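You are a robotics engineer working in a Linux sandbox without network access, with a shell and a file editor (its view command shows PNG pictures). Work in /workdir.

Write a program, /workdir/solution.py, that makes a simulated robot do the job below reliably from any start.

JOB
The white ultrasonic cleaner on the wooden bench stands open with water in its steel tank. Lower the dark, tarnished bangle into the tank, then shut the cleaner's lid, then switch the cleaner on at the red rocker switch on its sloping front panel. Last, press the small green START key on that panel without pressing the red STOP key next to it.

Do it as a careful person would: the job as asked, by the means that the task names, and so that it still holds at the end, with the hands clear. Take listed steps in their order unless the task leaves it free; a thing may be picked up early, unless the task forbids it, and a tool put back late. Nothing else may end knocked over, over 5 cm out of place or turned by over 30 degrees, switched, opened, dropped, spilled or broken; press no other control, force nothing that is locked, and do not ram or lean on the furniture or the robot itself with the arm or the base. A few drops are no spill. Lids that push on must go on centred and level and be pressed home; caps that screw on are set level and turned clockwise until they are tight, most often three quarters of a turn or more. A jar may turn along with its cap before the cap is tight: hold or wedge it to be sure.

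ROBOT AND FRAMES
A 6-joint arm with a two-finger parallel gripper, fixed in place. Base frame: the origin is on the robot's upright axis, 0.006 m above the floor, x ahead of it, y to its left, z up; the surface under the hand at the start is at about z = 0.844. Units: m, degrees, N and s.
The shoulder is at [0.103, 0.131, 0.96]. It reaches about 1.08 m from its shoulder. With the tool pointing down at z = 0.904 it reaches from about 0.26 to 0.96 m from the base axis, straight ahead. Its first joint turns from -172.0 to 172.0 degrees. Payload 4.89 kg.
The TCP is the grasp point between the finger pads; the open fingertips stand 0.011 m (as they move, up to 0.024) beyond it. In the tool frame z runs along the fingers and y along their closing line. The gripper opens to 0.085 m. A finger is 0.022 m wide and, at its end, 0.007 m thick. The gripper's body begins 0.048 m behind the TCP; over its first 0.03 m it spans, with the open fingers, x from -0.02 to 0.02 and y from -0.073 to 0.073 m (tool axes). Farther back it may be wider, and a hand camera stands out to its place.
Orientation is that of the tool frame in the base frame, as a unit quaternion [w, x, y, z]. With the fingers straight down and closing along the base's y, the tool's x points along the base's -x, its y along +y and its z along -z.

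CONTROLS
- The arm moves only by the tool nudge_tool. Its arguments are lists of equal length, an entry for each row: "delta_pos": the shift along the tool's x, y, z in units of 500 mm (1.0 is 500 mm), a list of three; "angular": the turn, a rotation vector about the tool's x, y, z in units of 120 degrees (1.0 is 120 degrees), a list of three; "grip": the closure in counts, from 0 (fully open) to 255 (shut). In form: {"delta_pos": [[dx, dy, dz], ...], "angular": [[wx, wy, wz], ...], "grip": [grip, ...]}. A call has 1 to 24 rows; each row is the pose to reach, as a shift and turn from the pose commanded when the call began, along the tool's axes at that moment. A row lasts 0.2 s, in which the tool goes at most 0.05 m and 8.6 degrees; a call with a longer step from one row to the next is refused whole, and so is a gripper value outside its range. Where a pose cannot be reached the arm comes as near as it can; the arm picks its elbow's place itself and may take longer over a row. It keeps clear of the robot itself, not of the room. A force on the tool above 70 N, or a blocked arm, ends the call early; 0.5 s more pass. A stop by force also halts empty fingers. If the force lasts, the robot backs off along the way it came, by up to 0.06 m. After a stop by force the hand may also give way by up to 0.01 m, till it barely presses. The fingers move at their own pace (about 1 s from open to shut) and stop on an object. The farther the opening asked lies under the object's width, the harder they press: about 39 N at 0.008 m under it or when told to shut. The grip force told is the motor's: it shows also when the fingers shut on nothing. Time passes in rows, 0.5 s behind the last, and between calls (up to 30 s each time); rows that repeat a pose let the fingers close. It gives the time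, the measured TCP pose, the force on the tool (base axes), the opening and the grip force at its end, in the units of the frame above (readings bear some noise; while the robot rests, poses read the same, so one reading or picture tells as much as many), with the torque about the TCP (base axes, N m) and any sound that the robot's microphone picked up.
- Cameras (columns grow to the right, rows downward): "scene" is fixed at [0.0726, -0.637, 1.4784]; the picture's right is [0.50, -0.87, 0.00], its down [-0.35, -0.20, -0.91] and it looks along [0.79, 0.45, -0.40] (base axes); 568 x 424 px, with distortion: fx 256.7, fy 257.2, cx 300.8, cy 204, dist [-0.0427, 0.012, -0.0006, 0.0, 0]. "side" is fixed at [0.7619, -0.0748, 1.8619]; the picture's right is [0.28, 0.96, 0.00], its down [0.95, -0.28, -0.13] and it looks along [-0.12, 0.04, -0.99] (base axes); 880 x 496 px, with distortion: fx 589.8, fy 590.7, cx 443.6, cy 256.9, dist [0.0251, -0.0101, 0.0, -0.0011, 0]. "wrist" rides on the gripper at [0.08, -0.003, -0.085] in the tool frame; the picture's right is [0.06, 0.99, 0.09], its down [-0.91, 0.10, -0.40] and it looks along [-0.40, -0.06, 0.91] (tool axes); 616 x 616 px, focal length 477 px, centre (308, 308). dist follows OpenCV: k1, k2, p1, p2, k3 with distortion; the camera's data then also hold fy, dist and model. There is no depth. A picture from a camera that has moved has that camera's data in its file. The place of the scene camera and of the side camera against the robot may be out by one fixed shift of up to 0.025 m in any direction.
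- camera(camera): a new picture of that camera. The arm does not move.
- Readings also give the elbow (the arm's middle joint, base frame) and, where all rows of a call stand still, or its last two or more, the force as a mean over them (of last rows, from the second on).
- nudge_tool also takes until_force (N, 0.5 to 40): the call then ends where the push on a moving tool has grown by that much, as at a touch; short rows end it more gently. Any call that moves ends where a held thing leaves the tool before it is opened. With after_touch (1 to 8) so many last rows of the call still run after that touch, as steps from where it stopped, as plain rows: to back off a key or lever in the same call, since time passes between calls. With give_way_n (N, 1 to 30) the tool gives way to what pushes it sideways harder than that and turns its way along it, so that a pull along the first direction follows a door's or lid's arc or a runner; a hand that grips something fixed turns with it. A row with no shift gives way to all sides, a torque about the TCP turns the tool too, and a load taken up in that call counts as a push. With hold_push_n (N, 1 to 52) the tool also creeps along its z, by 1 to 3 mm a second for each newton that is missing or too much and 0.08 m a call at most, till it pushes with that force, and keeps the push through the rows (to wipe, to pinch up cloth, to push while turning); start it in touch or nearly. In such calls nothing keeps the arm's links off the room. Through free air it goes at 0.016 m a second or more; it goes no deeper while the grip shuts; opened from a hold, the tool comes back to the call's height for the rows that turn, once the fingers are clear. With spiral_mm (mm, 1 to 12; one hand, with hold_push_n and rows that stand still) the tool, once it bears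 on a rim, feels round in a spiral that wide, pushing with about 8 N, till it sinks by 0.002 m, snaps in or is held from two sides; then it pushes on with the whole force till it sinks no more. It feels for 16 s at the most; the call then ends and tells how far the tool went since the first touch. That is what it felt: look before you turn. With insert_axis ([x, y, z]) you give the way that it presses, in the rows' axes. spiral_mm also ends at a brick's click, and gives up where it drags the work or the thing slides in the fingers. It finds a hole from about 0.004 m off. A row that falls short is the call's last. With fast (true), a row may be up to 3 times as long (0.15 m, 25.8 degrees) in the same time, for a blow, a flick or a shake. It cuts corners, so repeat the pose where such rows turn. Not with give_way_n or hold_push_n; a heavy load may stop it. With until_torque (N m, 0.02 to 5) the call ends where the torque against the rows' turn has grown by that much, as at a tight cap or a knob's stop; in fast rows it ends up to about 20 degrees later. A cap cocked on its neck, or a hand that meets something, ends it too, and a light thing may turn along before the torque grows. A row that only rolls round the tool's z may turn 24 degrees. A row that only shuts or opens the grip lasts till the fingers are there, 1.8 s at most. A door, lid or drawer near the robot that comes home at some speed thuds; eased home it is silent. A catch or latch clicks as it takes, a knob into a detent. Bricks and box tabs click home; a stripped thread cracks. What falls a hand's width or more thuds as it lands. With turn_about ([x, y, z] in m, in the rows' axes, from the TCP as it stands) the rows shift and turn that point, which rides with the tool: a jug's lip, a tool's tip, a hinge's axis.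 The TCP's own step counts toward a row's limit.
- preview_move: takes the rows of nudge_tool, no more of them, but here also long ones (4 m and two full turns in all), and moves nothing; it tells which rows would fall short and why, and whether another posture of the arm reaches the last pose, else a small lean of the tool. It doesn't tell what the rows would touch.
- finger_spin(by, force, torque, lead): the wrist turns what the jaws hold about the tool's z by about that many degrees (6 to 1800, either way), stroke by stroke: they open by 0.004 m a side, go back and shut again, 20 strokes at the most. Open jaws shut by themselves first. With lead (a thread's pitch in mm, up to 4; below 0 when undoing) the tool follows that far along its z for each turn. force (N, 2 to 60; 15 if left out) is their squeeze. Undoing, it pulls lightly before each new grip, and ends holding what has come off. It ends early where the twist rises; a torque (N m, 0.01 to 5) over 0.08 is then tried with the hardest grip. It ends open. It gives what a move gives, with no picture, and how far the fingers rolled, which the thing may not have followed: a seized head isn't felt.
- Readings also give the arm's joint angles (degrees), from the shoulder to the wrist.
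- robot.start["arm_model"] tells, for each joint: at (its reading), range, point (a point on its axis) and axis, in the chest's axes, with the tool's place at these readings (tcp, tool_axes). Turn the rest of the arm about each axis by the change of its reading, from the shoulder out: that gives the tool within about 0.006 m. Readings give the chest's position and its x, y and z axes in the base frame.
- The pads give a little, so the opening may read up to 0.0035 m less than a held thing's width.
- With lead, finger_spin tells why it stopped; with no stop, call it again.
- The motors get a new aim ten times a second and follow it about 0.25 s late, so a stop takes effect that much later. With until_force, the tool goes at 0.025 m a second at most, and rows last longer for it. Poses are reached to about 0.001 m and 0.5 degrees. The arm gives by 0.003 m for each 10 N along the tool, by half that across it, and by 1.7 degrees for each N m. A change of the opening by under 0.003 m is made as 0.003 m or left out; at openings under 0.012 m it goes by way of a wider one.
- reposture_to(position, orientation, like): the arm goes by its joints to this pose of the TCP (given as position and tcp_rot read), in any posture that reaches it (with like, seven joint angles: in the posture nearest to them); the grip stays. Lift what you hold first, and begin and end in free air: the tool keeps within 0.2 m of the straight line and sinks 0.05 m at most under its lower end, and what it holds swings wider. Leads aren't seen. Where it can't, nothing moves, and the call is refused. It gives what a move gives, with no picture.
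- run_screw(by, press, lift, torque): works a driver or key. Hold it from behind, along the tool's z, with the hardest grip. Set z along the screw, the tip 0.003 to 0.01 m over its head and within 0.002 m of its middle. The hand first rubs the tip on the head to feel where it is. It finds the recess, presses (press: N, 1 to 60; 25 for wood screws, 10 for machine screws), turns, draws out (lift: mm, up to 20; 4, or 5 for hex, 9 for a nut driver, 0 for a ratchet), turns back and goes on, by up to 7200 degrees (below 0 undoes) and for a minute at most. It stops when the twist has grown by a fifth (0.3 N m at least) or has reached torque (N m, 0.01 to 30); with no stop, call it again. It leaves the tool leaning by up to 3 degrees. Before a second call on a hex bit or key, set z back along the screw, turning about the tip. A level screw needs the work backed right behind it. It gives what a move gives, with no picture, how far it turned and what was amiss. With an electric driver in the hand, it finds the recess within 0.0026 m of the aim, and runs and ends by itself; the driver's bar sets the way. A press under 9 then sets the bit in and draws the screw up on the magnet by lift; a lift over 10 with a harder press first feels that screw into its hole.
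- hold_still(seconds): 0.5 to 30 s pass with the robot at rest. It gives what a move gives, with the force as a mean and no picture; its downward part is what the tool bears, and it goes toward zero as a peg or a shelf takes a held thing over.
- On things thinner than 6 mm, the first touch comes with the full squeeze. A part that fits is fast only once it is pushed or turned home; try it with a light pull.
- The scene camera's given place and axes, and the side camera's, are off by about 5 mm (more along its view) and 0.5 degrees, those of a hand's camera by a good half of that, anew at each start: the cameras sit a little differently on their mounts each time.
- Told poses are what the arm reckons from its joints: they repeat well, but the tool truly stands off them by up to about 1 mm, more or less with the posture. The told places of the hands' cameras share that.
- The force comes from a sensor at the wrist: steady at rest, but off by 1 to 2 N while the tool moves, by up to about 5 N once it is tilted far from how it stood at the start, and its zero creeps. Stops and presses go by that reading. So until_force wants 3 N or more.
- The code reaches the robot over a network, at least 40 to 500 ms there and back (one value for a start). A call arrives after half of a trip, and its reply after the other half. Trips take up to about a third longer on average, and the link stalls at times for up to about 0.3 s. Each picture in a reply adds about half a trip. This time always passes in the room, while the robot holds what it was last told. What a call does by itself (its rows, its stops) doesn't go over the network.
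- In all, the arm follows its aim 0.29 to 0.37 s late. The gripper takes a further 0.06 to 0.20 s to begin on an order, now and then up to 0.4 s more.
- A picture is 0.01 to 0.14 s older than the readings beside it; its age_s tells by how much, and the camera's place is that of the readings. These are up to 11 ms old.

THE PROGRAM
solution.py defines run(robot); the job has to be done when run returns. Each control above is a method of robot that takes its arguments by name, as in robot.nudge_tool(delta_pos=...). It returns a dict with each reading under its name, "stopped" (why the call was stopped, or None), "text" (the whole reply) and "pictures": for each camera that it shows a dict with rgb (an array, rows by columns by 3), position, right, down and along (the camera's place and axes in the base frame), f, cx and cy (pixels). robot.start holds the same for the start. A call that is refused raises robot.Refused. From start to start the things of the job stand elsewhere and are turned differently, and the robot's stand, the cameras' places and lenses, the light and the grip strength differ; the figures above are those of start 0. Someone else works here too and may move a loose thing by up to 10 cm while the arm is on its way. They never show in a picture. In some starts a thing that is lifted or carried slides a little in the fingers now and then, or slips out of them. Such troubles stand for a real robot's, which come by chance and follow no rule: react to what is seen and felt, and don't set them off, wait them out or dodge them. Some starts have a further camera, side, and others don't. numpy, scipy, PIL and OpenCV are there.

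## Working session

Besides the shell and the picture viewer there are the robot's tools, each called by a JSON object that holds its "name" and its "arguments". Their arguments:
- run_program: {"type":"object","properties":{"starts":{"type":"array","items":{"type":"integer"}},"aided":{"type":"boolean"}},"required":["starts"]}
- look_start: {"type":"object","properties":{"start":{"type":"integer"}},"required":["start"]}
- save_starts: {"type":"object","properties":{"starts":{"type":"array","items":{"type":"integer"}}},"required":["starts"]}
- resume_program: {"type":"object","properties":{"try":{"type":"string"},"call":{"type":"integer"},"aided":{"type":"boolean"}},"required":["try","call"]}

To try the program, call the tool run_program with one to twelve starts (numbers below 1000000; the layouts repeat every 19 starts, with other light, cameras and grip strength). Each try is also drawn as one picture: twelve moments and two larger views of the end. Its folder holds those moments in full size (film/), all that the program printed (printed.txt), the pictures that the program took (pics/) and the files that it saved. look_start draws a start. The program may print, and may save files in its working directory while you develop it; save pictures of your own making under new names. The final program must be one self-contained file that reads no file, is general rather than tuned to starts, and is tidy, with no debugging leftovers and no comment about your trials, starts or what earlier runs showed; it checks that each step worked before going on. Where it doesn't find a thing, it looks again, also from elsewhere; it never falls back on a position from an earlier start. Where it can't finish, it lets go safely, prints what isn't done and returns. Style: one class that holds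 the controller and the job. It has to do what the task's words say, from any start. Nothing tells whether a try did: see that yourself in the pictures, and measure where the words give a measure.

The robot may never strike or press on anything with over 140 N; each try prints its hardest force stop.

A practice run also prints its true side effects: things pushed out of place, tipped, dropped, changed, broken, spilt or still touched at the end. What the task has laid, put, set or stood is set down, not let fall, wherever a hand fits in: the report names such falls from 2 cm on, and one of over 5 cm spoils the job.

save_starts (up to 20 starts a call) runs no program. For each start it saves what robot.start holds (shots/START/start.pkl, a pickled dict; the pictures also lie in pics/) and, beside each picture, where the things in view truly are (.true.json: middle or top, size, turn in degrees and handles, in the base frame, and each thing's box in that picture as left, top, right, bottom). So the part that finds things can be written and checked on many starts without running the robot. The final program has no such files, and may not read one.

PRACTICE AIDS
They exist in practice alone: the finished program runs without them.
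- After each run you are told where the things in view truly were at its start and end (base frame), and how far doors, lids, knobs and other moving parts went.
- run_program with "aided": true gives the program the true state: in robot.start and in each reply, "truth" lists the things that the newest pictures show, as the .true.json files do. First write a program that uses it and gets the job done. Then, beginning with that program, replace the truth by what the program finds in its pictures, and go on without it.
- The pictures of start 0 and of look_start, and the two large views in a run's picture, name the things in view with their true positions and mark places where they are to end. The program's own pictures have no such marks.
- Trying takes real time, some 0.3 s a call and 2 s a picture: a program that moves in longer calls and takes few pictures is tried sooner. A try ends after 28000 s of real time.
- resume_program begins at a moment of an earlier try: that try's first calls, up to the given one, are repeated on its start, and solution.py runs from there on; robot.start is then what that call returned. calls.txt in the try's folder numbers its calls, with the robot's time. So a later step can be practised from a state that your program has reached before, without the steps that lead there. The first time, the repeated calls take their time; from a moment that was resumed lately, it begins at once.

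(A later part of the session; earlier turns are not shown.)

{"name": "run_program", "arguments": {"starts": [0,1,2,3,4,6,7,8,11,12,15,18], "aided": true}}

```text
start 0: the program ran to its end; ended at 77 s after 53 calls; force stops 0; side effects: none; picture: runs/004_start0/film.png
truly, at the start (base frame, m): bangle middle [0.88, -0.203, 0.853], turned -46.0 degrees; cleaner tank top [0.718, 0.029, 0.878], turned 48.0 degrees; ultrasonic cleaner lid middle [0.644, 0.095, 1.038], turned to 100.0 degrees (shut 0.0, open 100.0); ultrasonic cleaner power switch middle [0.749, -0.121, 0.888], turned to -7.0 degrees (shut -7.0, open 7.0); ultrasonic cleaner start key middle [0.789, -0.098, 0.879], slid to -0.0 (shut 0.0, open 0.003); ultrasonic cleaner stop key middle [0.818, -0.065, 0.879], slid to -0.0 (shut 0.0, open 0.003); foil press lever middle [0.467, -0.377, 1.126], turned to -0.0 degrees (shut 0.0, open 70.0); foil press power switch middle [0.57, -0.2, 0.908], turned to -7.0 degrees (shut -7.0, open 7.0)
truly, at the end (base frame, m): bangle middle [0.716, 0.031, 0.887], turned -48.0 degrees; cleaner tank top [0.718, 0.029, 0.878], turned 48.0 degrees; ultrasonic cleaner lid middle [0.717, 0.031, 0.959], turned to -0.0 degrees (shut 0.0, open 100.0); ultrasonic cleaner power switch middle [0.749, -0.121, 0.888], turned to 7.0 degrees (shut -7.0, open 7.0); ultrasonic cleaner start key middle [0.789, -0.098, 0.879], slid to -0.0 (shut 0.0, open 0.003); ultrasonic cleaner stop key middle [0.818, -0.065, 0.879], slid to -0.0 (shut 0.0, open 0.003); ultrasonic cleaner timer dial middle [0.867, 0.005, 0.897], turned to 0.0 degrees (shut 0.0, open 60.0); foil press power switch middle [0.57, -0.2, 0.908], turned to -7.0 degrees (shut -7.0, open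 7.0); pricing gun print key middle [0.777, -0.331, 0.891], slid to -0.0 (shut 0.0, open 0.003); water jug middle [1.064, -0.175, 0.919], turned 26.0 degrees; pricing gun middle [0.757, -0.341, 0.866], turned 115.0 degrees; brooch box middle [1.084, -0.009, 0.864], turned 58.0 degrees; jewellery tray middle [0.966, -0.331, 0.852], turned 3.0 degrees; foil press ram middle [0.504, -0.356, 0.971], slid to -0.0 (shut 0.0, open 0.042); foil press bed middle [0.504, -0.356, 0.879], slid to -0.0 (shut 0.0, open 0.007); brooch box middle [1.18, -0.093, 0.864], turned 48.0 degrees
truly, parts that move: ultrasonic cleaner lid turns from 0 (shut) to 100 (open) degrees: 100 at the start, -0 to 100 on the way, -0 at the end; ultrasonic cleaner power switch turns from -7 (shut) to 7 (open) degrees: -7 at the start, -7 to 7 on the way, 7 at the end; ultrasonic cleaner start key slides from 0 (shut) to 3 (open) mm: -0 at the start, -0 to 1.7 on the way, -0 at the end; ultrasonic cleaner stop key slides from 0 (shut) to 3 (open) mm: -0 at the start, -0 to -0 on the way, -0 at the end; foil press lever turns from 0 (shut) to 70 (open) degrees: -0 at the start, -0 to -0 on the way, -0 at the end; foil press power switch turns from -7 (shut) to 7 (open) degrees: -7 at the start, -7 to -7 on the way, -7 at the end; ultrasonic cleaner timer dial turns from 0 (shut) to 60 (open) degrees: 0 at the start, 0 to 0 on the way, 0 at the end; pricing gun print key slides from 0 (shut) to 3 (open) mm: -0 at the start, -0 to -0 on the way, -0 at the end
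moved [('survey', 0.0), ('a', 0.0), ('b', 0.0), ('c', 0.0), ('d', 0.0), ('hi', 0.0), ('hover', 0.0)]

start 1: the program ran to its end; ended at 72 s after 53 calls; force stops 0; side effects: none; picture: runs/004_start1/film.png
truly, at the start (base frame, m): bangle middle [0.88, -0.16, 0.853], turned 169.0 degrees; cleaner tank top [0.705, 0.048, 0.879], turned 50.0 degrees; ultrasonic cleaner lid middle [0.642, 0.101, 1.04], turned to 88.6 degrees (shut 0.0, open 100.0); ultrasonic cleaner power switch middle [0.741, -0.101, 0.888], turned to -7.0 degrees (shut -7.0, open 7.0); ultrasonic cleaner start key middle [0.78, -0.077, 0.88], slid to -0.0 (shut 0.0, open 0.003); ultrasonic cleaner stop key middle [0.808, -0.043, 0.88], slid to -0.0 (shut 0.0, open 0.003); foil press lever middle [0.468, -0.366, 1.127], turned to -0.0 degrees (shut 0.0, open 70.0); foil press ram middle [0.504, -0.344, 0.972], slid to -0.0 (shut 0.0, open 0.042); foil press power switch middle [0.565, -0.186, 0.909], turned to -7.0 degrees (shut -7.0, open 7.0)
truly, at the end (base frame, m): bangle middle [0.703, 0.05, 0.887], turned 173.0 degrees; cleaner tank top [0.705, 0.048, 0.879], turned 50.0 degrees; ultrasonic cleaner lid middle [0.703, 0.05, 0.959], turned to -0.0 degrees (shut 0.0, open 100.0); ultrasonic cleaner power switch middle [0.741, -0.101, 0.889], turned to 7.0 degrees (shut -7.0, open 7.0); ultrasonic cleaner start key middle [0.78, -0.077, 0.88], slid to -0.0 (shut 0.0, open 0.003); ultrasonic cleaner stop key middle [0.808, -0.043, 0.88], slid to -0.0 (shut 0.0, open 0.003); ultrasonic cleaner timer dial middle [0.854, 0.028, 0.898], turned to 0.0 degrees (shut 0.0, open 60.0); pricing gun print key middle [0.785, -0.224, 0.892], slid to -0.0 (shut 0.0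, open 0.003); pricing gun middle [0.763, -0.223, 0.867], turned 87.0 degrees; water jug middle [1.039, -0.095, 0.92], turned -10.0 degrees; foil press power switch middle [0.565, -0.186, 0.909], turned to -7.0 degrees (shut -7.0, open 7.0); brooch box middle [1.093, 0.006, 0.864], turned 40.0 degrees; jewellery tray middle [0.984, -0.324, 0.852], turned 13.0 degrees; foil press ram middle [0.504, -0.344, 0.972], slid to -0.0 (shut 0.0, open 0.042); wallet middle [0.8, -0.43, 0.85], turned 80.0 degrees; foil press bed middle [0.504, -0.344, 0.88], slid to -0.0 (shut 0.0, open 0.007)
truly, parts that move: ultrasonic cleaner lid turns from 0 (shut) to 100 (open) degrees: 88.6 at the start, -0 to 88.6 on the way, -0 at the end; ultrasonic cleaner power switch turns from -7 (shut) to 7 (open) degrees: -7 at the start, -7 to 7 on the way, 7 at the end; ultrasonic cleaner start key slides from 0 (shut) to 3 (open) mm: -0 at the start, -0 to 2.9 on the way, -0 at the end; ultrasonic cleaner stop key slides from 0 (shut) to 3 (open) mm: -0 at the start, -0 to -0 on the way, -0 at the end; foil press lever turns from 0 (shut) to 70 (open) degrees: -0 at the start, -0 to -0 on the way, -0 at the end; foil press ram slides from 0 (shut) to 42 (open) mm: -0 at the start, -0 to -0 on the way, -0 at the end; foil press power switch turns from -7 (shut) to 7 (open) degrees: -7 at the start, -7 to -7 on the way, -7 at the end; ultrasonic cleaner timer dial turns from 0 (shut) to 60 (open) degrees: 0 at the start, 0 to 0 on the way, 0 at the end
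moved [('survey', 0.0), ('a', 0.0), ('b', 0.0), ('c', 0.0), ('d', 0.0), ('hi', 0.0), ('hover', 0.0)]

start 2: the program ran to its end; ended at 76 s after 53 calls; force stops 0; side effects: none; picture: runs/004_start2/film.png
truly, at the start (base frame, m): bangle middle [0.862, -0.131, 0.855], turned 82.0 degrees; cleaner tank top [0.739, 0.05, 0.88], turned 49.0 degrees; ultrasonic cleaner lid middle [0.674, 0.106, 1.041], turned to 90.3 degrees (shut 0.0, open 100.0); ultrasonic cleaner power switch middle [0.771, -0.1, 0.89], turned to -7.0 degrees (shut -7.0, open 7.0); ultrasonic cleaner start key middle [0.811, -0.076, 0.881], slid to -0.0 (shut 0.0, open 0.003); ultrasonic cleaner stop key middle [0.84, -0.043, 0.881], slid to -0.0 (shut 0.0, open 0.003); foil press lever middle [0.493, -0.359, 1.128], turned to -0.0 degrees (shut 0.0, open 70.0); foil press ram middle [0.53, -0.338, 0.973], slid to -0.0 (shut 0.0, open 0.042); snap press lever middle [0.277, -0.609, 1.119], turned to -0.0 degrees (shut 0.0, open 70.0); foil press bed middle [0.53, -0.338, 0.881], slid to -0.0 (shut 0.0, open 0.007); foil press power switch middle [0.593, -0.181, 0.91], turned to -7.0 degrees (shut -7.0, open 7.0); snap press ram middle [0.314, -0.588, 0.971], slid to -0.0 (shut 0.0, open 0.042)
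truly, at the end (base frame, m): bangle middle [0.737, 0.052, 0.889], turned 83.0 degrees; cleaner tank top [0.739, 0.05, 0.88], turned 49.0 degrees; ultrasonic cleaner lid middle [0.737, 0.051, 0.96], turned to -0.0 degrees (shut 0.0, open 100.0); ultrasonic cleaner power switch middle [0.771, -0.1, 0.89], turned to 7.0 degrees (shut -7.0, open 7.0); ultrasonic cleaner start key middle [0.811, -0.076, 0.881], slid to -0.0 (shut 0.0, open 0.003); ultrasonic cleaner stop key middle [0.84, -0.043, 0.881], slid to -0.0 (shut 0.0, open 0.003); ultrasonic cleaner timer dial middle [0.887, 0.027, 0.899], turned to 0.0 degrees (shut 0.0, open 60.0); foil press power switch middle [0.593, -0.181, 0.91], turned to -7.0 degrees (shut -7.0, open 7.0); pricing gun print key middle [0.816, -0.313, 0.893], slid to -0.0 (shut 0.0, open 0.003); water jug middle [1.084, -0.125, 0.921], turned 6.0 degrees; pricing gun middle [0.803, -0.332, 0.868], turned 144.0 degrees; brooch box middle [1.098, 0.006, 0.866], turned 20.0 degrees; jewellery tray middle [0.993, -0.3, 0.854], turned 52.0 degrees; foil press ram middle [0.53, -0.338, 0.973], slid to -0.0 (shut 0.0, open 0.042); foil press bed middle [0.53, -0.338, 0.881], slid to -0.0 (shut 0.0, open 0.007); brooch box middle [1.201, -0.066, 0.866], turned 49.0 degrees
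truly, parts that move: ultrasonic cleaner lid turns from 0 (shut) to 100 (open) degrees: 90.3 at the start, -0 to 90.3 on the way, -0 at the end; ultrasonic cleaner power switch turns from -7 (shut) to 7 (open) degrees: -7 at the start, -7 to 7 on the way, 7 at the end; ultrasonic cleaner start key slides from 0 (shut) to 3 (open) mm: -0 at the start, -0 to 2.2 on the way, -0 at the end; ultrasonic cleaner stop key slides from 0 (shut) to 3 (open) mm: -0 at the start, -0 to -0 on the way, -0 at the end; foil press lever turns from 0 (shut) to 70 (open) degrees: -0 at the start, -0 to -0 on the way, -0 at the end; foil press ram slides from 0 (shut) to 42 (open) mm: -0 at the start, -0 to -0 on the way, -0 at the end; snap press lever turns from 0 (shut) to 70 (open) degrees: -0 at the start, -0 to -0 on the way, -0 at the end; foil press bed slides from 0 (shut) to 7 (open) mm: -0 at the start, -0 to -0 on the way, -0 at the end
moved [('survey', 0.0), ('a', 0.0), ('b', 0.0), ('c', 0.0), ('d', 0.0), ('hi', 0.0), ('hover', 0.0)]

start 3: the program ran to its end; ended at 70 s after 53 calls; force stops 0; side effects: none; picture: runs/004_start3/film.png
truly, at the start (base frame, m): bangle middle [0.815, -0.18, 0.853], turned 148.0 degrees; cleaner tank top [0.682, 0.023, 0.879], turned 47.0 degrees; ultrasonic cleaner lid middle [0.61, 0.09, 1.039], turned to 100.0 degrees (shut 0.0, open 100.0); ultrasonic cleaner power switch middle [0.71, -0.129, 0.888], turned to -7.0 degrees (shut -7.0, open 7.0); ultrasonic cleaner start key middle [0.751, -0.106, 0.88], slid to -0.0 (shut 0.0, open 0.003); ultrasonic cleaner stop key middle [0.781, -0.074, 0.88], slid to -0.0 (shut 0.0, open 0.003); foil press lever middle [0.423, -0.378, 1.127], turned to -0.0 degrees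 (shut 0.0, open 70.0); foil press ram middle [0.46, -0.358, 0.972], slid to -0.0 (shut 0.0, open 0.042); foil press power switch middle [0.529, -0.203, 0.909], turned to -7.0 degrees (shut -7.0, open 7.0); foil press bed middle [0.46, -0.358, 0.88], slid to -0.0 (shut 0.0, open 0.007)
truly, at the end (base frame, m): bangle middle [0.679, 0.026, 0.887], turned 148.0 degrees; cleaner tank top [0.682, 0.023, 0.879], turned 47.0 degrees; ultrasonic cleaner lid middle [0.681, 0.024, 0.959], turned to -0.0 degrees (shut 0.0, open 100.0); ultrasonic cleaner power switch middle [0.71, -0.128, 0.889], turned to 7.0 degrees (shut -7.0, open 7.0); ultrasonic cleaner start key middle [0.751, -0.106, 0.88], slid to -0.0 (shut 0.0, open 0.003); ultrasonic cleaner stop key middle [0.781, -0.074, 0.88], slid to -0.0 (shut 0.0, open 0.003); ultrasonic cleaner timer dial middle [0.83, -0.005, 0.898], turned to 0.0 degrees (shut 0.0, open 60.0); water jug middle [1.0, -0.144, 0.92], turned -26.0 degrees; foil press power switch middle [0.529, -0.203, 0.909], turned to -7.0 degrees (shut -7.0, open 7.0); pricing gun print key middle [0.736, -0.355, 0.892], slid to -0.0 (shut 0.0, open 0.003); jewellery tray middle [0.914, -0.31, 0.852], turned 2.0 degrees; pricing gun middle [0.723, -0.374, 0.867], turned 146.0 degrees; brooch box middle [1.057, -0.029, 0.864], turned 56.0 degrees; foil press ram middle [0.46, -0.358, 0.972], slid to -0.0 (shut 0.0, open 0.042); foil press bed middle [0.46, -0.358, 0.88], slid to -0.0 (shut 0.0, open 0.007); brooch box middle [1.141, -0.109, 0.864], turned 47.0 degrees
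truly, parts that move: ultrasonic cleaner lid turns from 0 (shut) to 100 (open) degrees: 100 at the start, -0 to 100 on the way, -0 at the end; ultrasonic cleaner power switch turns from -7 (shut) to 7 (open) degrees: -7 at the start, -7 to 7 on the way, 7 at the end; ultrasonic cleaner start key slides from 0 (shut) to 3 (open) mm: -0 at the start, -0 to 2.8 on the way, -0 at the end; ultrasonic cleaner stop key slides from 0 (shut) to 3 (open) mm: -0 at the start, -0 to -0 on the way, -0 at the end; foil press lever turns from 0 (shut) to 70 (open) degrees: -0 at the start, -0 to -0 on the way, -0 at the end; foil press ram slides from 0 (shut) to 42 (open) mm: -0 at the start, -0 to -0 on the way, -0 at the end; foil press power switch turns from -7 (shut) to 7 (open) degrees: -7 at the start, -7 to -7 on the way, -7 at the end; foil press bed slides from 0 (shut) to 7 (open) mm: -0 at the start, -0 to -0 on the way, -0 at the end
moved [('survey', 0.0), ('a', 0.0), ('b', 0.0), ('c', 0.0), ('d', 0.0), ('hi', 0.0), ('hover', 0.0)]

start 4: the program ran to its end; ended at 78 s after 53 calls; force stops 0; side effects: none; picture: runs/004_start4/film.png
truly, at the start (base frame, m): bangle middle [0.805, -0.169, 0.854], turned -44.0 degrees; cleaner tank top [0.635, 0.059, 0.879], turned 50.0 degrees; ultrasonic cleaner lid middle [0.566, 0.118, 1.04], turned to 94.1 degrees (shut 0.0, open 100.0); ultrasonic cleaner power switch middle [0.669, -0.091, 0.889], turned to -7.0 degrees (shut -7.0, open 7.0); ultrasonic cleaner start key middle [0.709, -0.066, 0.88], slid to -0.0 (shut 0.0, open 0.003); ultrasonic cleaner stop key middle [0.737, -0.033, 0.88], slid to -0.0 (shut 0.0, open 0.003)
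truly, at the end (base frame, m): bangle middle [0.633, 0.061, 0.888], turned -51.0 degrees; cleaner tank top [0.635, 0.059, 0.879], turned 50.0 degrees; ultrasonic cleaner lid middle [0.633, 0.061, 0.96], turned to -0.0 degrees (shut 0.0, open 100.0); ultrasonic cleaner power switch middle [0.669, -0.09, 0.889], turned to 7.0 degrees (shut -7.0, open 7.0); ultrasonic cleaner start key middle [0.709, -0.066, 0.88], slid to -0.0 (shut 0.0, open 0.003); ultrasonic cleaner stop key middle [0.737, -0.033, 0.88], slid to -0.0 (shut 0.0, open 0.003); ultrasonic cleaner timer dial middle [0.784, 0.038, 0.898], turned to 0.0 degrees (shut 0.0, open 60.0); pricing gun print key middle [0.646, -0.264, 0.892], slid to -0.0 (shut 0.0, open 0.003); foil press power switch middle [0.491, -0.173, 0.909], turned to -7.0 degrees (shut -7.0, open 7.0); water jug middle [0.961, -0.107, 0.92], turned -8.0 degrees; pricing gun middle [0.631, -0.282, 0.867], turned 141.0 degrees; brooch box middle [1.004, 0.004, 0.865], turned 84.0 degrees; jewellery tray middle [0.906, -0.315, 0.853], turned 86.0 degrees; foil press ram middle [0.429, -0.33, 0.972], slid to -0.0 (shut 0.0, open 0.042); foil press bed middle [0.429, -0.33, 0.88], slid to -0.0 (shut 0.0, open 0.007); foil press lever middle [0.393, -0.352, 1.127], turned to -0.0 degrees (shut 0.0, open 70.0)
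truly, parts that move: ultrasonic cleaner lid turns from 0 (shut) to 100 (open) degrees: 94.1 at the start, -0 to 94.1 on the way, -0 at the end; ultrasonic cleaner power switch turns from -7 (shut) to 7 (open) degrees: -7 at the start, -7 to 7 on the way, 7 at the end; ultrasonic cleaner start key slides from 0 (shut) to 3 (open) mm: -0 at the start, -0 to 3 on the way, -0 at the end; ultrasonic cleaner stop key slides from 0 (shut) to 3 (open) mm: -0 at the start, -0 to -0 on the way, -0 at the end; foil press lever turns from 0 (shut) to 70 (open) degrees: -0 at the start, -0 to -0 on the way, -0 at the end; foil press power switch turns from -7 (shut) to 7 (open) degrees: -7 at the start, -7 to -7 on the way, -7 at the end; ultrasonic cleaner timer dial turns from 0 (shut) to 60 (open) degrees: 0 at the start, 0 to 0 on the way, 0 at the end; pricing gun print key slides from 0 (shut) to 3 (open) mm: -0 at the start, -0 to -0 on the way, -0 at the end
moved [('survey', 0.0), ('a', 0.0), ('b', 0.0), ('c', 0.0), ('d', 0.0), ('hi', 0.0), ('hover', 0.0)]

start 6: the program ran to its end; ended at 136 s after 85 calls; force stops 0; side effects: none; picture: runs/004_start6/film.png
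truly, at the start (base frame, m): bangle middle [0.735, -0.308, 0.855], turned -154.0 degrees; cleaner tank top [0.633, -0.075, 0.88], turned 40.0 degrees; ultrasonic cleaner lid middle [0.57, 0.001, 1.04], turned to 100.0 degrees (shut 0.0, open 100.0); ultrasonic cleaner power switch middle [0.642, -0.229, 0.89], turned to -7.0 degrees (shut -7.0, open 7.0); ultrasonic cleaner start key middle [0.685, -0.211, 0.881], slid to -0.0 (shut 0.0, open 0.003); ultrasonic cleaner stop key middle [0.719, -0.183, 0.881], slid to -0.0 (shut 0.0, open 0.003); foil press lever middle [0.326, -0.44, 1.128], turned to -0.0 degrees (shut 0.0, open 70.0); foil press ram middle [0.366, -0.425, 0.973], slid to -0.0 (shut 0.0, open 0.042); foil press power switch middle [0.453, -0.28, 0.91], turned to -7.0 degrees (shut -7.0, open 7.0); foil press bed middle [0.366, -0.425, 0.881], slid to -0.0 (shut 0.0, open 0.007)
truly, at the end (base frame, m): bangle middle [0.627, -0.064, 0.889], turned -136.0 degrees; cleaner tank top [0.633, -0.075, 0.88], turned 40.0 degrees; ultrasonic cleaner lid middle [0.632, -0.073, 0.96], turned to -0.0 degrees (shut 0.0, open 100.0); ultrasonic cleaner power switch middle [0.642, -0.228, 0.89], turned to 7.0 degrees (shut -7.0, open 7.0); ultrasonic cleaner start key middle [0.685, -0.211, 0.881], slid to -0.0 (shut 0.0, open 0.003); ultrasonic cleaner stop key middle [0.719, -0.183, 0.881], slid to -0.0 (shut 0.0, open 0.003); ultrasonic cleaner timer dial middle [0.777, -0.121, 0.899], turned to 0.0 degrees (shut 0.0, open 60.0); pricing gun print key middle [0.613, -0.397, 0.893], slid to -0.0 (shut 0.0, open 0.003); foil press power switch middle [0.453, -0.28, 0.91], turned to -7.0 degrees (shut -7.0, open 7.0); pricing gun middle [0.59, -0.398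, 0.868], turned 93.0 degrees; water jug middle [0.943, -0.321, 0.921], turned -29.0 degrees; brooch box middle [0.971, -0.16, 0.866], turned 55.0 degrees; jewellery tray middle [0.795, -0.47, 0.854], turned 18.0 degrees; foil press ram middle [0.366, -0.425, 0.973], slid to -0.0 (shut 0.0, open 0.042); foil press bed middle [0.366, -0.425, 0.881], slid to -0.0 (shut 0.0, open 0.007); brooch box middle [1.072, -0.263, 0.866], turned 40.0 degrees
truly, parts that move: ultrasonic cleaner lid turns from 0 (shut) to 100 (open) degrees: 100 at the start, -0 to 100 on the way, -0 at the end; ultrasonic cleaner power switch turns from -7 (shut) to 7 (open) degrees: -7 at the start, -7 to 7 on the way, 7 at the end; ultrasonic cleaner start key slides from 0 (shut) to 3 (open) mm: -0 at the start, -0 to 2.4 on the way, -0 at the end; ultrasonic cleaner stop key slides from 0 (shut) to 3 (open) mm: -0 at the start, -0 to -0 on the way, -0 at the end; foil press lever turns from 0 (shut) to 70 (open) degrees: -0 at the start, -0 to -0 on the way, -0 at the end; foil press ram slides from 0 (shut) to 42 (open) mm: -0 at the start, -0 to -0 on the way, -0 at the end; foil press power switch turns from -7 (shut) to 7 (open) degrees: -7 at the start, -7 to -7 on the way, -7 at the end; foil press bed slides from 0 (shut) to 7 (open) mm: -0 at the start, -0 to -0 on the way, -0 at the end
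lost [-0.0001  0.0023  0.0453] None
lost [0.0001 0.0002 0.0469] None
lost [-0.0002  0.0001  0.0499] None
moved [('survey', 0.0), ('a', 0.0), ('b', 0.0), ('c', 0.0), ('d', 0.0), ('hi', 0.0), ('hover', 0.0)]

start 7: the program ran to its end; ended at 76 s after 53 calls; force stops 0; side effects: none; picture: runs/004_start7/film.png
truly, at the start (base frame, m): bangle middle [0.819, -0.183, 0.856], turned 127.0 degrees; cleaner tank top [0.718, 0.009, 0.882], turned 45.0 degrees; ultrasonic cleaner lid middle [0.654, 0.074, 1.043], turned to 94.2 degrees (shut 0.0, open 100.0); ultrasonic cleaner power switch middle [0.739, -0.143, 0.891], turned to -7.0 degrees (shut -7.0, open 7.0); ultrasonic cleaner start key middle [0.78, -0.122, 0.883], slid to -0.0 (shut 0.0, open 0.003); ultrasonic cleaner stop key middle [0.811, -0.091, 0.883], slid to -0.0 (shut 0.0, open 0.003); foil press lever middle [0.441, -0.379, 1.13], turned to -0.0 degrees (shut 0.0, open 70.0); foil press ram middle [0.479, -0.361, 0.975], slid to -0.0 (shut 0.0, open 0.042); foil press power switch middle [0.555, -0.21, 0.912], turned to -7.0 degrees (shut -7.0, open 7.0); foil press bed middle [0.479, -0.361, 0.883], slid to -0.0 (shut 0.0, open 0.007)
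truly, at the end (base frame, m): bangle middle [0.716, 0.011, 0.89], turned 125.0 degrees; cleaner tank top [0.718, 0.009, 0.882], turned 45.0 degrees; ultrasonic cleaner lid middle [0.716, 0.011, 0.962], turned to -0.0 degrees (shut 0.0, open 100.0); ultrasonic cleaner power switch middle [0.738, -0.143, 0.892], turned to 7.0 degrees (shut -7.0, open 7.0); ultrasonic cleaner start key middle [0.78, -0.122, 0.883], slid to -0.0 (shut 0.0, open 0.003); ultrasonic cleaner stop key middle [0.811, -0.091, 0.883], slid to -0.0 (shut 0.0, open 0.003); ultrasonic cleaner timer dial middle [0.864, -0.025, 0.901], turned to 0.0 degrees (shut 0.0, open 60.0); pricing gun print key middle [0.757, -0.286, 0.895], slid to -0.0 (shut 0.0, open 0.003); pricing gun middle [0.747, -0.306, 0.87], turned 153.0 degrees; foil press power switch middle [0.555, -0.21, 0.912], turned to -7.0 degrees (shut -7.0, open 7.0); water jug middle [1.053, -0.195, 0.923], turned 5.0 degrees; brooch box middle [1.088, -0.072, 0.867], turned 42.0 degrees; jewellery tray middle [0.957, -0.383, 0.855], turned 100.0 degrees; foil press ram middle [0.479, -0.361, 0.975], slid to -0.0 (shut 0.0, open 0.042); foil press bed middle [0.479, -0.361, 0.883], slid to -0.0 (shut 0.0, open 0.007); brooch box middle [1.174, -0.152, 0.867], turned 50.0 degrees
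truly, parts that move: ultrasonic cleaner lid turns from 0 (shut) to 100 (open) degrees: 94.2 at the start, -0 to 94.2 on the way, -0 at the end; ultrasonic cleaner power switch turns from -7 (shut) to 7 (open) degrees: -7 at the start, -7 to 7 on the way, 7 at the end; ultrasonic cleaner start key slides from 0 (shut) to 3 (open) mm: -0 at the start, -0 to 3 on the way, -0 at the end; ultrasonic cleaner stop key slides from 0 (shut) to 3 (open) mm: -0 at the start, -0 to -0 on the way, -0 at the end; foil press lever turns from 0 (shut) to 70 (open) degrees: -0 at the start, -0 to -0 on the way, -0 at the end; foil press ram slides from 0 (shut) to 42 (open) mm: -0 at the start, -0 to -0 on the way, -0 at the end; foil press power switch turns from -7 (shut) to 7 (open) degrees: -7 at the start, -7 to -7 on the way, -7 at the end; foil press bed slides from 0 (shut) to 7 (open) mm: -0 at the start, -0 to -0 on the way, -0 at the end
moved [('survey', 0.0), ('a', 0.0), ('b', 0.0), ('c', 0.0), ('d', 0.0), ('hi', 0.0), ('hover', 0.0)]

start 8: the program ran to its end; ended at 76 s after 53 calls; force stops 0; side effects: none; picture: runs/004_start8/film.png
truly, at the start (base frame, m): bangle middle [0.782, -0.123, 0.868], turned 137.0 degrees; cleaner tank top [0.645, 0.066, 0.894], turned 52.0 degrees; ultrasonic cleaner lid middle [0.58, 0.118, 1.055], turned to 88.6 degrees (shut 0.0, open 100.0); ultrasonic cleaner power switch middle [0.685, -0.082, 0.903], turned to -7.0 degrees (shut -7.0, open 7.0); ultrasonic cleaner start key middle [0.724, -0.056, 0.895], slid to -0.0 (shut 0.0, open 0.003); ultrasonic cleaner stop key middle [0.751, -0.021, 0.895], slid to -0.0 (shut 0.0, open 0.003); foil press lever middle [0.42, -0.354, 1.142], turned to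 -0.0 degrees (shut 0.0, open 70.0); foil press ram middle [0.455, -0.331, 0.987], slid to -0.0 (shut 0.0, open 0.042); foil press power switch middle [0.511, -0.172, 0.924], turned to -7.0 degrees (shut -7.0, open 7.0)
truly, at the end (base frame, m): bangle middle [0.642, 0.068, 0.902], turned 137.0 degrees; cleaner tank top [0.645, 0.066, 0.894], turned 52.0 degrees; ultrasonic cleaner lid middle [0.643, 0.068, 0.974], turned to -0.0 degrees (shut 0.0, open 100.0); ultrasonic cleaner power switch middle [0.685, -0.082, 0.904], turned to 7.0 degrees (shut -7.0, open 7.0); ultrasonic cleaner start key middle [0.724, -0.056, 0.895], slid to -0.0 (shut 0.0, open 0.003); ultrasonic cleaner stop key middle [0.751, -0.021, 0.895], slid to -0.0 (shut 0.0, open 0.003); ultrasonic cleaner timer dial middle [0.795, 0.051, 0.913], turned to 0.0 degrees (shut 0.0, open 60.0); pricing gun print key middle [0.724, -0.221, 0.907], slid to -0.0 (shut 0.0, open 0.003); pricing gun middle [0.704, -0.232, 0.882], turned 118.0 degrees; foil press power switch middle [0.511, -0.172, 0.924], turned to -7.0 degrees (shut -7.0, open 7.0); water jug middle [1.013, -0.112, 0.935], turned 17.0 degrees; brooch box middle [0.984, 0.025, 0.879], turned 37.0 degrees; jewellery tray middle [0.905, -0.304, 0.867], turned 14.0 degrees; foil press ram middle [0.455, -0.331, 0.987], slid to -0.0 (shut 0.0, open 0.042); foil press bed middle [0.455, -0.331, 0.895], slid to -0.0 (shut 0.0, open 0.007); brooch box middle [1.113, -0.027, 0.879], turned 52.0 degrees
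truly, parts that move: ultrasonic cleaner lid turns from 0 (shut) to 100 (open) degrees: 88.6 at the start, -0 to 88.6 on the way, -0 at the end; ultrasonic cleaner power switch turns from -7 (shut) to 7 (open) degrees: -7 at the start, -7 to 7 on the way, 7 at the end; ultrasonic cleaner start key slides from 0 (shut) to 3 (open) mm: -0 at the start, -0 to 2.2 on the way, -0 at the end; ultrasonic cleaner stop key slides from 0 (shut) to 3 (open) mm: -0 at the start, -0 to -0 on the way, -0 at the end; foil press lever turns from 0 (shut) to 70 (open) degrees: -0 at the start, -0 to -0 on the way, -0 at the end; foil press ram slides from 0 (shut) to 42 (open) mm: -0 at the start, -0 to -0 on the way, -0 at the end; foil press power switch turns from -7 (shut) to 7 (open) degrees: -7 at the start, -7 to -7 on the way, -7 at the end; ultrasonic cleaner timer dial turns from 0 (shut) to 60 (open) degrees: 0 at the start, 0 to 0 on the way, 0 at the end
moved [('survey', 0.0), ('a', 0.0), ('b', 0.0), ('c', 0.0), ('d', 0.0), ('hi', 0.0), ('hover', 0.0)]

start 11: the program ran to its end; ended at 85 s after 53 calls; force stops 0; side effects: none; picture: runs/004_start11/film.png
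truly, at the start (base frame, m): bangle middle [0.749, -0.301, 0.866], turned 55.0 degrees; cleaner tank top [0.643, -0.088, 0.891], turned 39.0 degrees; ultrasonic cleaner lid middle [0.589, -0.021, 1.053], turned to 91.2 degrees (shut 0.0, open 100.0); ultrasonic cleaner power switch middle [0.649, -0.242, 0.901], turned to -7.0 degrees (shut -7.0, open 7.0); ultrasonic cleaner start key middle [0.692, -0.225, 0.892], slid to -0.0 (shut 0.0, open 0.003); ultrasonic cleaner stop key middle [0.726, -0.197, 0.892], slid to -0.0 (shut 0.0, open 0.003); foil press lever middle [0.329, -0.447, 1.14], turned to -0.0 degrees (shut 0.0, open 70.0); foil press ram middle [0.369, -0.433, 0.985], slid to -0.0 (shut 0.0, open 0.042); snap press lever middle [0.072, -0.654, 1.131], turned to -0.0 degrees (shut 0.0, open 70.0); foil press bed middle [0.369, -0.433, 0.892], slid to -0.0 (shut 0.0, open 0.007); snap press ram middle [0.112, -0.64, 0.983], slid to -0.0 (shut 0.0, open 0.042); foil press power switch middle [0.459, -0.29, 0.922], turned to -7.0 degrees (shut -7.0, open 7.0)
truly, at the end (base frame, m): bangle middle [0.642, -0.086, 0.9], turned 52.0 degrees; cleaner tank top [0.643, -0.088, 0.891], turned 39.0 degrees; ultrasonic cleaner lid middle [0.641, -0.086, 0.972], turned to -0.0 degrees (shut 0.0, open 100.0); ultrasonic cleaner power switch middle [0.648, -0.241, 0.902], turned to 7.0 degrees (shut -7.0, open 7.0); ultrasonic cleaner start key middle [0.692, -0.225, 0.892], slid to -0.0 (shut 0.0, open 0.003); ultrasonic cleaner stop key middle [0.726, -0.197, 0.892], slid to -0.0 (shut 0.0, open 0.003); ultrasonic cleaner timer dial middle [0.785, -0.137, 0.911], turned to 0.0 degrees (shut 0.0, open 60.0); pricing gun print key middle [0.645, -0.401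, 0.905], slid to -0.0 (shut 0.0, open 0.003); pricing gun middle [0.622, -0.404, 0.88], turned 96.0 degrees; foil press power switch middle [0.459, -0.29, 0.922], turned to -7.0 degrees (shut -7.0, open 7.0); water jug middle [0.931, -0.352, 0.932], turned -59.0 degrees; brooch box middle [0.991, -0.201, 0.877], turned 74.0 degrees; jewellery tray middle [0.849, -0.494, 0.865], turned -3.0 degrees; foil press ram middle [0.369, -0.433, 0.985], slid to -0.0 (shut 0.0, open 0.042); foil press bed middle [0.369, -0.433, 0.892], slid to -0.0 (shut 0.0, open 0.007); wallet middle [0.675, -0.609, 0.863], turned -13.0 degrees
truly, parts that move: ultrasonic cleaner lid turns from 0 (shut) to 100 (open) degrees: 91.2 at the start, -0 to 91.2 on the way, -0 at the end; ultrasonic cleaner power switch turns from -7 (shut) to 7 (open) degrees: -7 at the start, -7 to 7 on the way, 7 at the end; ultrasonic cleaner start key slides from 0 (shut) to 3 (open) mm: -0 at the start, -0 to 2.9 on the way, -0 at the end; ultrasonic cleaner stop key slides from 0 (shut) to 3 (open) mm: -0 at the start, -0 to -0 on the way, -0 at the end; foil press lever turns from 0 (shut) to 70 (open) degrees: -0 at the start, -0 to -0 on the way, -0 at the end; foil press ram slides from 0 (shut) to 42 (open) mm: -0 at the start, -0 to -0 on the way, -0 at the end; snap press lever turns from 0 (shut) to 70 (open) degrees: -0 at the start, -0 to -0 on the way, -0 at the end; foil press bed slides from 0 (shut) to 7 (open) mm: -0 at the start, -0 to -0 on the way, -0 at the end
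moved [('survey', 0.0), ('a', 0.0), ('b', 0.0), ('c', 0.0), ('d', 0.0), ('hi', 0.0), ('hover', 0.051)]

start 12: the program ran to its end; ended at 73 s after 53 calls; force stops 0; side effects: none; picture: runs/004_start12/film.png
truly, at the start (base frame, m): bangle middle [0.822, -0.141, 0.865], turned -44.0 degrees; cleaner tank top [0.702, 0.036, 0.89], turned 52.0 degrees; ultrasonic cleaner lid middle [0.627, 0.095, 1.051], turned to 98.0 degrees (shut 0.0, open 100.0); ultrasonic cleaner power switch middle [0.742, -0.112, 0.9], turned to -7.0 degrees (shut -7.0, open 7.0); ultrasonic cleaner start key middle [0.781, -0.087, 0.892], slid to -0.0 (shut 0.0, open 0.003); ultrasonic cleaner stop key middle [0.808, -0.052, 0.892], slid to -0.0 (shut 0.0, open 0.003)
truly, at the end (base frame, m): bangle middle [0.7, 0.038, 0.899], turned -47.0 degrees; cleaner tank top [0.702, 0.036, 0.89], turned 52.0 degrees; ultrasonic cleaner lid middle [0.7, 0.038, 0.971], turned to -0.0 degrees (shut 0.0, open 100.0); ultrasonic cleaner power switch middle [0.742, -0.112, 0.901], turned to 7.0 degrees (shut -7.0, open 7.0); ultrasonic cleaner start key middle [0.781, -0.087, 0.892], slid to -0.0 (shut 0.0, open 0.003); ultrasonic cleaner stop key middle [0.808, -0.052, 0.892], slid to -0.0 (shut 0.0, open 0.003); ultrasonic cleaner timer dial middle [0.852, 0.02, 0.91], turned to 0.0 degrees (shut 0.0, open 60.0); pricing gun print key middle [0.797, -0.308, 0.904], slid to -0.0 (shut 0.0, open 0.003); foil press power switch middle [0.568, -0.202, 0.921], turned to -7.0 degrees (shut -7.0, open 7.0); water jug middle [1.049, -0.121, 0.932], turned 23.0 degrees; pricing gun middle [0.79, -0.33, 0.879], turned 161.0 degrees; brooch box middle [1.079, -0.007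, 0.876], turned 28.0 degrees; jewellery tray middle [0.996, -0.328, 0.864], turned 44.0 degrees; foil press ram middle [0.512, -0.361, 0.984], slid to -0.0 (shut 0.0, open 0.042); foil press bed middle [0.512, -0.361, 0.892], slid to -0.0 (shut 0.0, open 0.007); foil press lever middle [0.476, -0.384, 1.139], turned to -0.0 degrees (shut 0.0, open 70.0)
truly, parts that move: ultrasonic cleaner lid turns from 0 (shut) to 100 (open) degrees: 98 at the start, -0 to 98 on the way, -0 at the end; ultrasonic cleaner power switch turns from -7 (shut) to 7 (open) degrees: -7 at the start, -7 to 7 on the way, 7 at the end; ultrasonic cleaner start key slides from 0 (shut) to 3 (open) mm: -0 at the start, -0 to 2.3 on the way, -0 at the end; ultrasonic cleaner stop key slides from 0 (shut) to 3 (open) mm: -0 at the start, -0 to -0 on the way, -0 at the end; foil press lever turns from 0 (shut) to 70 (open) degrees: -0 at the start, -0 to -0 on the way, -0 at the end; foil press power switch turns from -7 (shut) to 7 (open) degrees: -7 at the start, -7 to -7 on the way, -7 at the end; ultrasonic cleaner timer dial turns from 0 (shut) to 60 (open) degrees: 0 at the start, 0 to 0 on the way, 0 at the end; pricing gun print key slides from 0 (shut) to 3 (open) mm: -0 at the start, -0 to -0 on the way, -0 at the end
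moved [('survey', 0.0), ('a', 0.0), ('b', 0.0), ('c', 0.0), ('d', 0.0), ('hi', 0.0), ('hover', 0.0)]

start 15: the program ran to its end; ended at 80 s after 53 calls; force stops 0; side effects: none; picture: runs/004_start15/film.png
truly, at the start (base frame, m): bangle middle [0.879, -0.26, 0.864], turned -174.0 degrees; cleaner tank top [0.721, -0.029, 0.89], turned 45.0 degrees; ultrasonic cleaner lid middle [0.663, 0.029, 1.051], turned to 88.4 degrees (shut 0.0, open 100.0); ultrasonic cleaner power switch middle [0.742, -0.181, 0.899], turned to -7.0 degrees (shut -7.0, open 7.0); ultrasonic cleaner start key middle [0.783, -0.161, 0.891], slid to -0.0 (shut 0.0, open 0.003); ultrasonic cleaner stop key middle [0.815, -0.13, 0.891], slid to -0.0 (shut 0.0, open 0.003); foil press lever middle [0.445, -0.418, 1.138], turned to -0.0 degrees (shut 0.0, open 70.0); foil press ram middle [0.483, -0.4, 0.983], slid to -0.0 (shut 0.0, open 0.042)
truly, at the end (base frame, m): bangle middle [0.719, -0.026, 0.898], turned -170.0 degrees; cleaner tank top [0.721, -0.029, 0.89], turned 45.0 degrees; ultrasonic cleaner lid middle [0.719, -0.028, 0.97], turned to -0.0 degrees (shut 0.0, open 100.0); ultrasonic cleaner power switch middle [0.742, -0.181, 0.9], turned to 7.0 degrees (shut -7.0, open 7.0); ultrasonic cleaner start key middle [0.783, -0.161, 0.891], slid to -0.0 (shut 0.0, open 0.003); ultrasonic cleaner stop key middle [0.815, -0.13, 0.891], slid to -0.0 (shut 0.0, open 0.003); ultrasonic cleaner timer dial middle [0.867, -0.063, 0.909], turned to 0.0 degrees (shut 0.0, open 60.0); pricing gun print key middle [0.71, -0.314, 0.903], slid to -0.0 (shut 0.0, open 0.003); pricing gun middle [0.71, -0.337, 0.878], turned 178.0 degrees; foil press power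 switch middle [0.558, -0.249, 0.92], turned to -7.0 degrees (shut -7.0, open 7.0); water jug middle [1.053, -0.256, 0.931], turned 51.0 degrees; brooch box middle [1.095, -0.113, 0.875], turned 38.0 degrees; jewellery tray middle [0.947, -0.435, 0.863], turned 26.0 degrees; foil press ram middle [0.483, -0.4, 0.983], slid to -0.0 (shut 0.0, open 0.042); foil press bed middle [0.483, -0.4, 0.891], slid to -0.0 (shut 0.0, open 0.007); brooch box middle [1.188, -0.195, 0.875], turned 31.0 degrees
truly, parts that move: ultrasonic cleaner lid turns from 0 (shut) to 100 (open) degrees: 88.4 at the start, -0 to 88.4 on the way, -0 at the end; ultrasonic cleaner power switch turns from -7 (shut) to 7 (open) degrees: -7 at the start, -7 to 7 on the way, 7 at the end; ultrasonic cleaner start key slides from 0 (shut) to 3 (open) mm: -0 at the start, -0 to 1.7 on the way, -0 at the end; ultrasonic cleaner stop key slides from 0 (shut) to 3 (open) mm: -0 at the start, -0 to -0 on the way, -0 at the end; foil press lever turns from 0 (shut) to 70 (open) degrees: -0 at the start, -0 to -0 on the way, -0 at the end; foil press ram slides from 0 (shut) to 42 (open) mm: -0 at the start, -0 to -0 on the way, -0 at the end; foil press power switch turns from -7 (shut) to 7 (open) degrees: -7 at the start, -7 to -7 on the way, -7 at the end; ultrasonic cleaner timer dial turns from 0 (shut) to 60 (open) degrees: 0 at the start, 0 to 0 on the way, 0 at the end
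moved [('survey', 0.0), ('a', 0.0), ('b', 0.0), ('c', 0.0), ('d', 0.0), ('hi', 0.0), ('hover', 0.0)]

start 18: the program ran to its end; ended at 97 s after 53 calls; force stops 0; side effects: none; picture: runs/004_start18/film.png
truly, at the start (base frame, m): bangle middle [0.836, -0.112, 0.859], turned 27.0 degrees; cleaner tank top [0.701, 0.055, 0.884], turned 51.0 degrees; ultrasonic cleaner lid middle [0.633, 0.11, 1.046], turned to 91.6 degrees (shut 0.0, open 100.0); ultrasonic cleaner power switch middle [0.741, -0.093, 0.894], turned to -7.0 degrees (shut -7.0, open 7.0); ultrasonic cleaner start key middle [0.779, -0.068, 0.885], slid to -0.0 (shut 0.0, open 0.003); ultrasonic cleaner stop key middle [0.806, -0.033, 0.885], slid to -0.0 (shut 0.0, open 0.003); foil press lever middle [0.473, -0.363, 1.132], turned to -0.0 degrees (shut 0.0, open 70.0); snap press lever middle [0.268, -0.622, 1.124], turned to -0.0 degrees (shut 0.0, open 70.0); foil press ram middle [0.509, -0.341, 0.977], slid to -0.0 (shut 0.0, open 0.042); foil press bed middle [0.509, -0.341, 0.885], slid to -0.0 (shut 0.0, open 0.007)
truly, at the end (base frame, m): bangle middle [0.699, 0.057, 0.893], turned 26.0 degrees; cleaner tank top [0.701, 0.055, 0.884], turned 51.0 degrees; ultrasonic cleaner lid middle [0.7, 0.057, 0.965], turned to -0.0 degrees (shut 0.0, open 100.0); ultrasonic cleaner power switch middle [0.74, -0.093, 0.894], turned to 7.0 degrees (shut -7.0, open 7.0); ultrasonic cleaner start key middle [0.779, -0.068, 0.885], slid to -0.0 (shut 0.0, open 0.003); ultrasonic cleaner stop key middle [0.806, -0.033, 0.885], slid to -0.0 (shut 0.0, open 0.003); ultrasonic cleaner timer dial middle [0.851, 0.039, 0.903], turned to 0.0 degrees (shut 0.0, open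 60.0); foil press power switch middle [0.566, -0.182, 0.915], turned to -7.0 degrees (shut -7.0, open 7.0); pricing gun print key middle [0.746, -0.301, 0.898], slid to -0.0 (shut 0.0, open 0.003); pricing gun middle [0.725, -0.31, 0.873], turned 113.0 degrees; brooch box middle [1.059, 0.027, 0.87], turned 103.0 degrees; water jug middle [1.091, -0.152, 0.925], turned 22.0 degrees; jewellery tray middle [0.965, -0.335, 0.858], turned 109.0 degrees; foil press ram middle [0.509, -0.341, 0.977], slid to -0.0 (shut 0.0, open 0.042); wallet middle [0.829, -0.428, 0.856], turned 37.0 degrees; foil press bed middle [0.509, -0.341, 0.885], slid to -0.0 (shut 0.0, open 0.007)
truly, parts that move: ultrasonic cleaner lid turns from 0 (shut) to 100 (open) degrees: 91.6 at the start, -0 to 91.6 on the way, -0 at the end; ultrasonic cleaner power switch turns from -7 (shut) to 7 (open) degrees: -7 at the start, -7 to 7 on the way, 7 at the end; ultrasonic cleaner start key slides from 0 (shut) to 3 (open) mm: -0 at the start, -0 to 2.4 on the way, -0 at the end; ultrasonic cleaner stop key slides from 0 (shut) to 3 (open) mm: -0 at the start, -0 to -0 on the way, -0 at the end; foil press lever turns from 0 (shut) to 70 (open) degrees: -0 at the start, -0 to -0 on the way, -0 at the end; snap press lever turns from 0 (shut) to 70 (open) degrees: -0 at the start, -0 to -0 on the way, -0 at the end; foil press ram slides from 0 (shut) to 42 (open) mm: -0 at the start, -0 to -0 on the way, -0 at the end; foil press bed slides from 0 (shut) to 7 (open) mm: -0 at the start, -0 to -0 on the way, -0 at the end
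moved [('survey', 0.0), ('a', 0.0), ('b', 0.0), ('c', 0.0), ('d', 0.0), ('hi', 0.0), ('hover', 0.0)]
```

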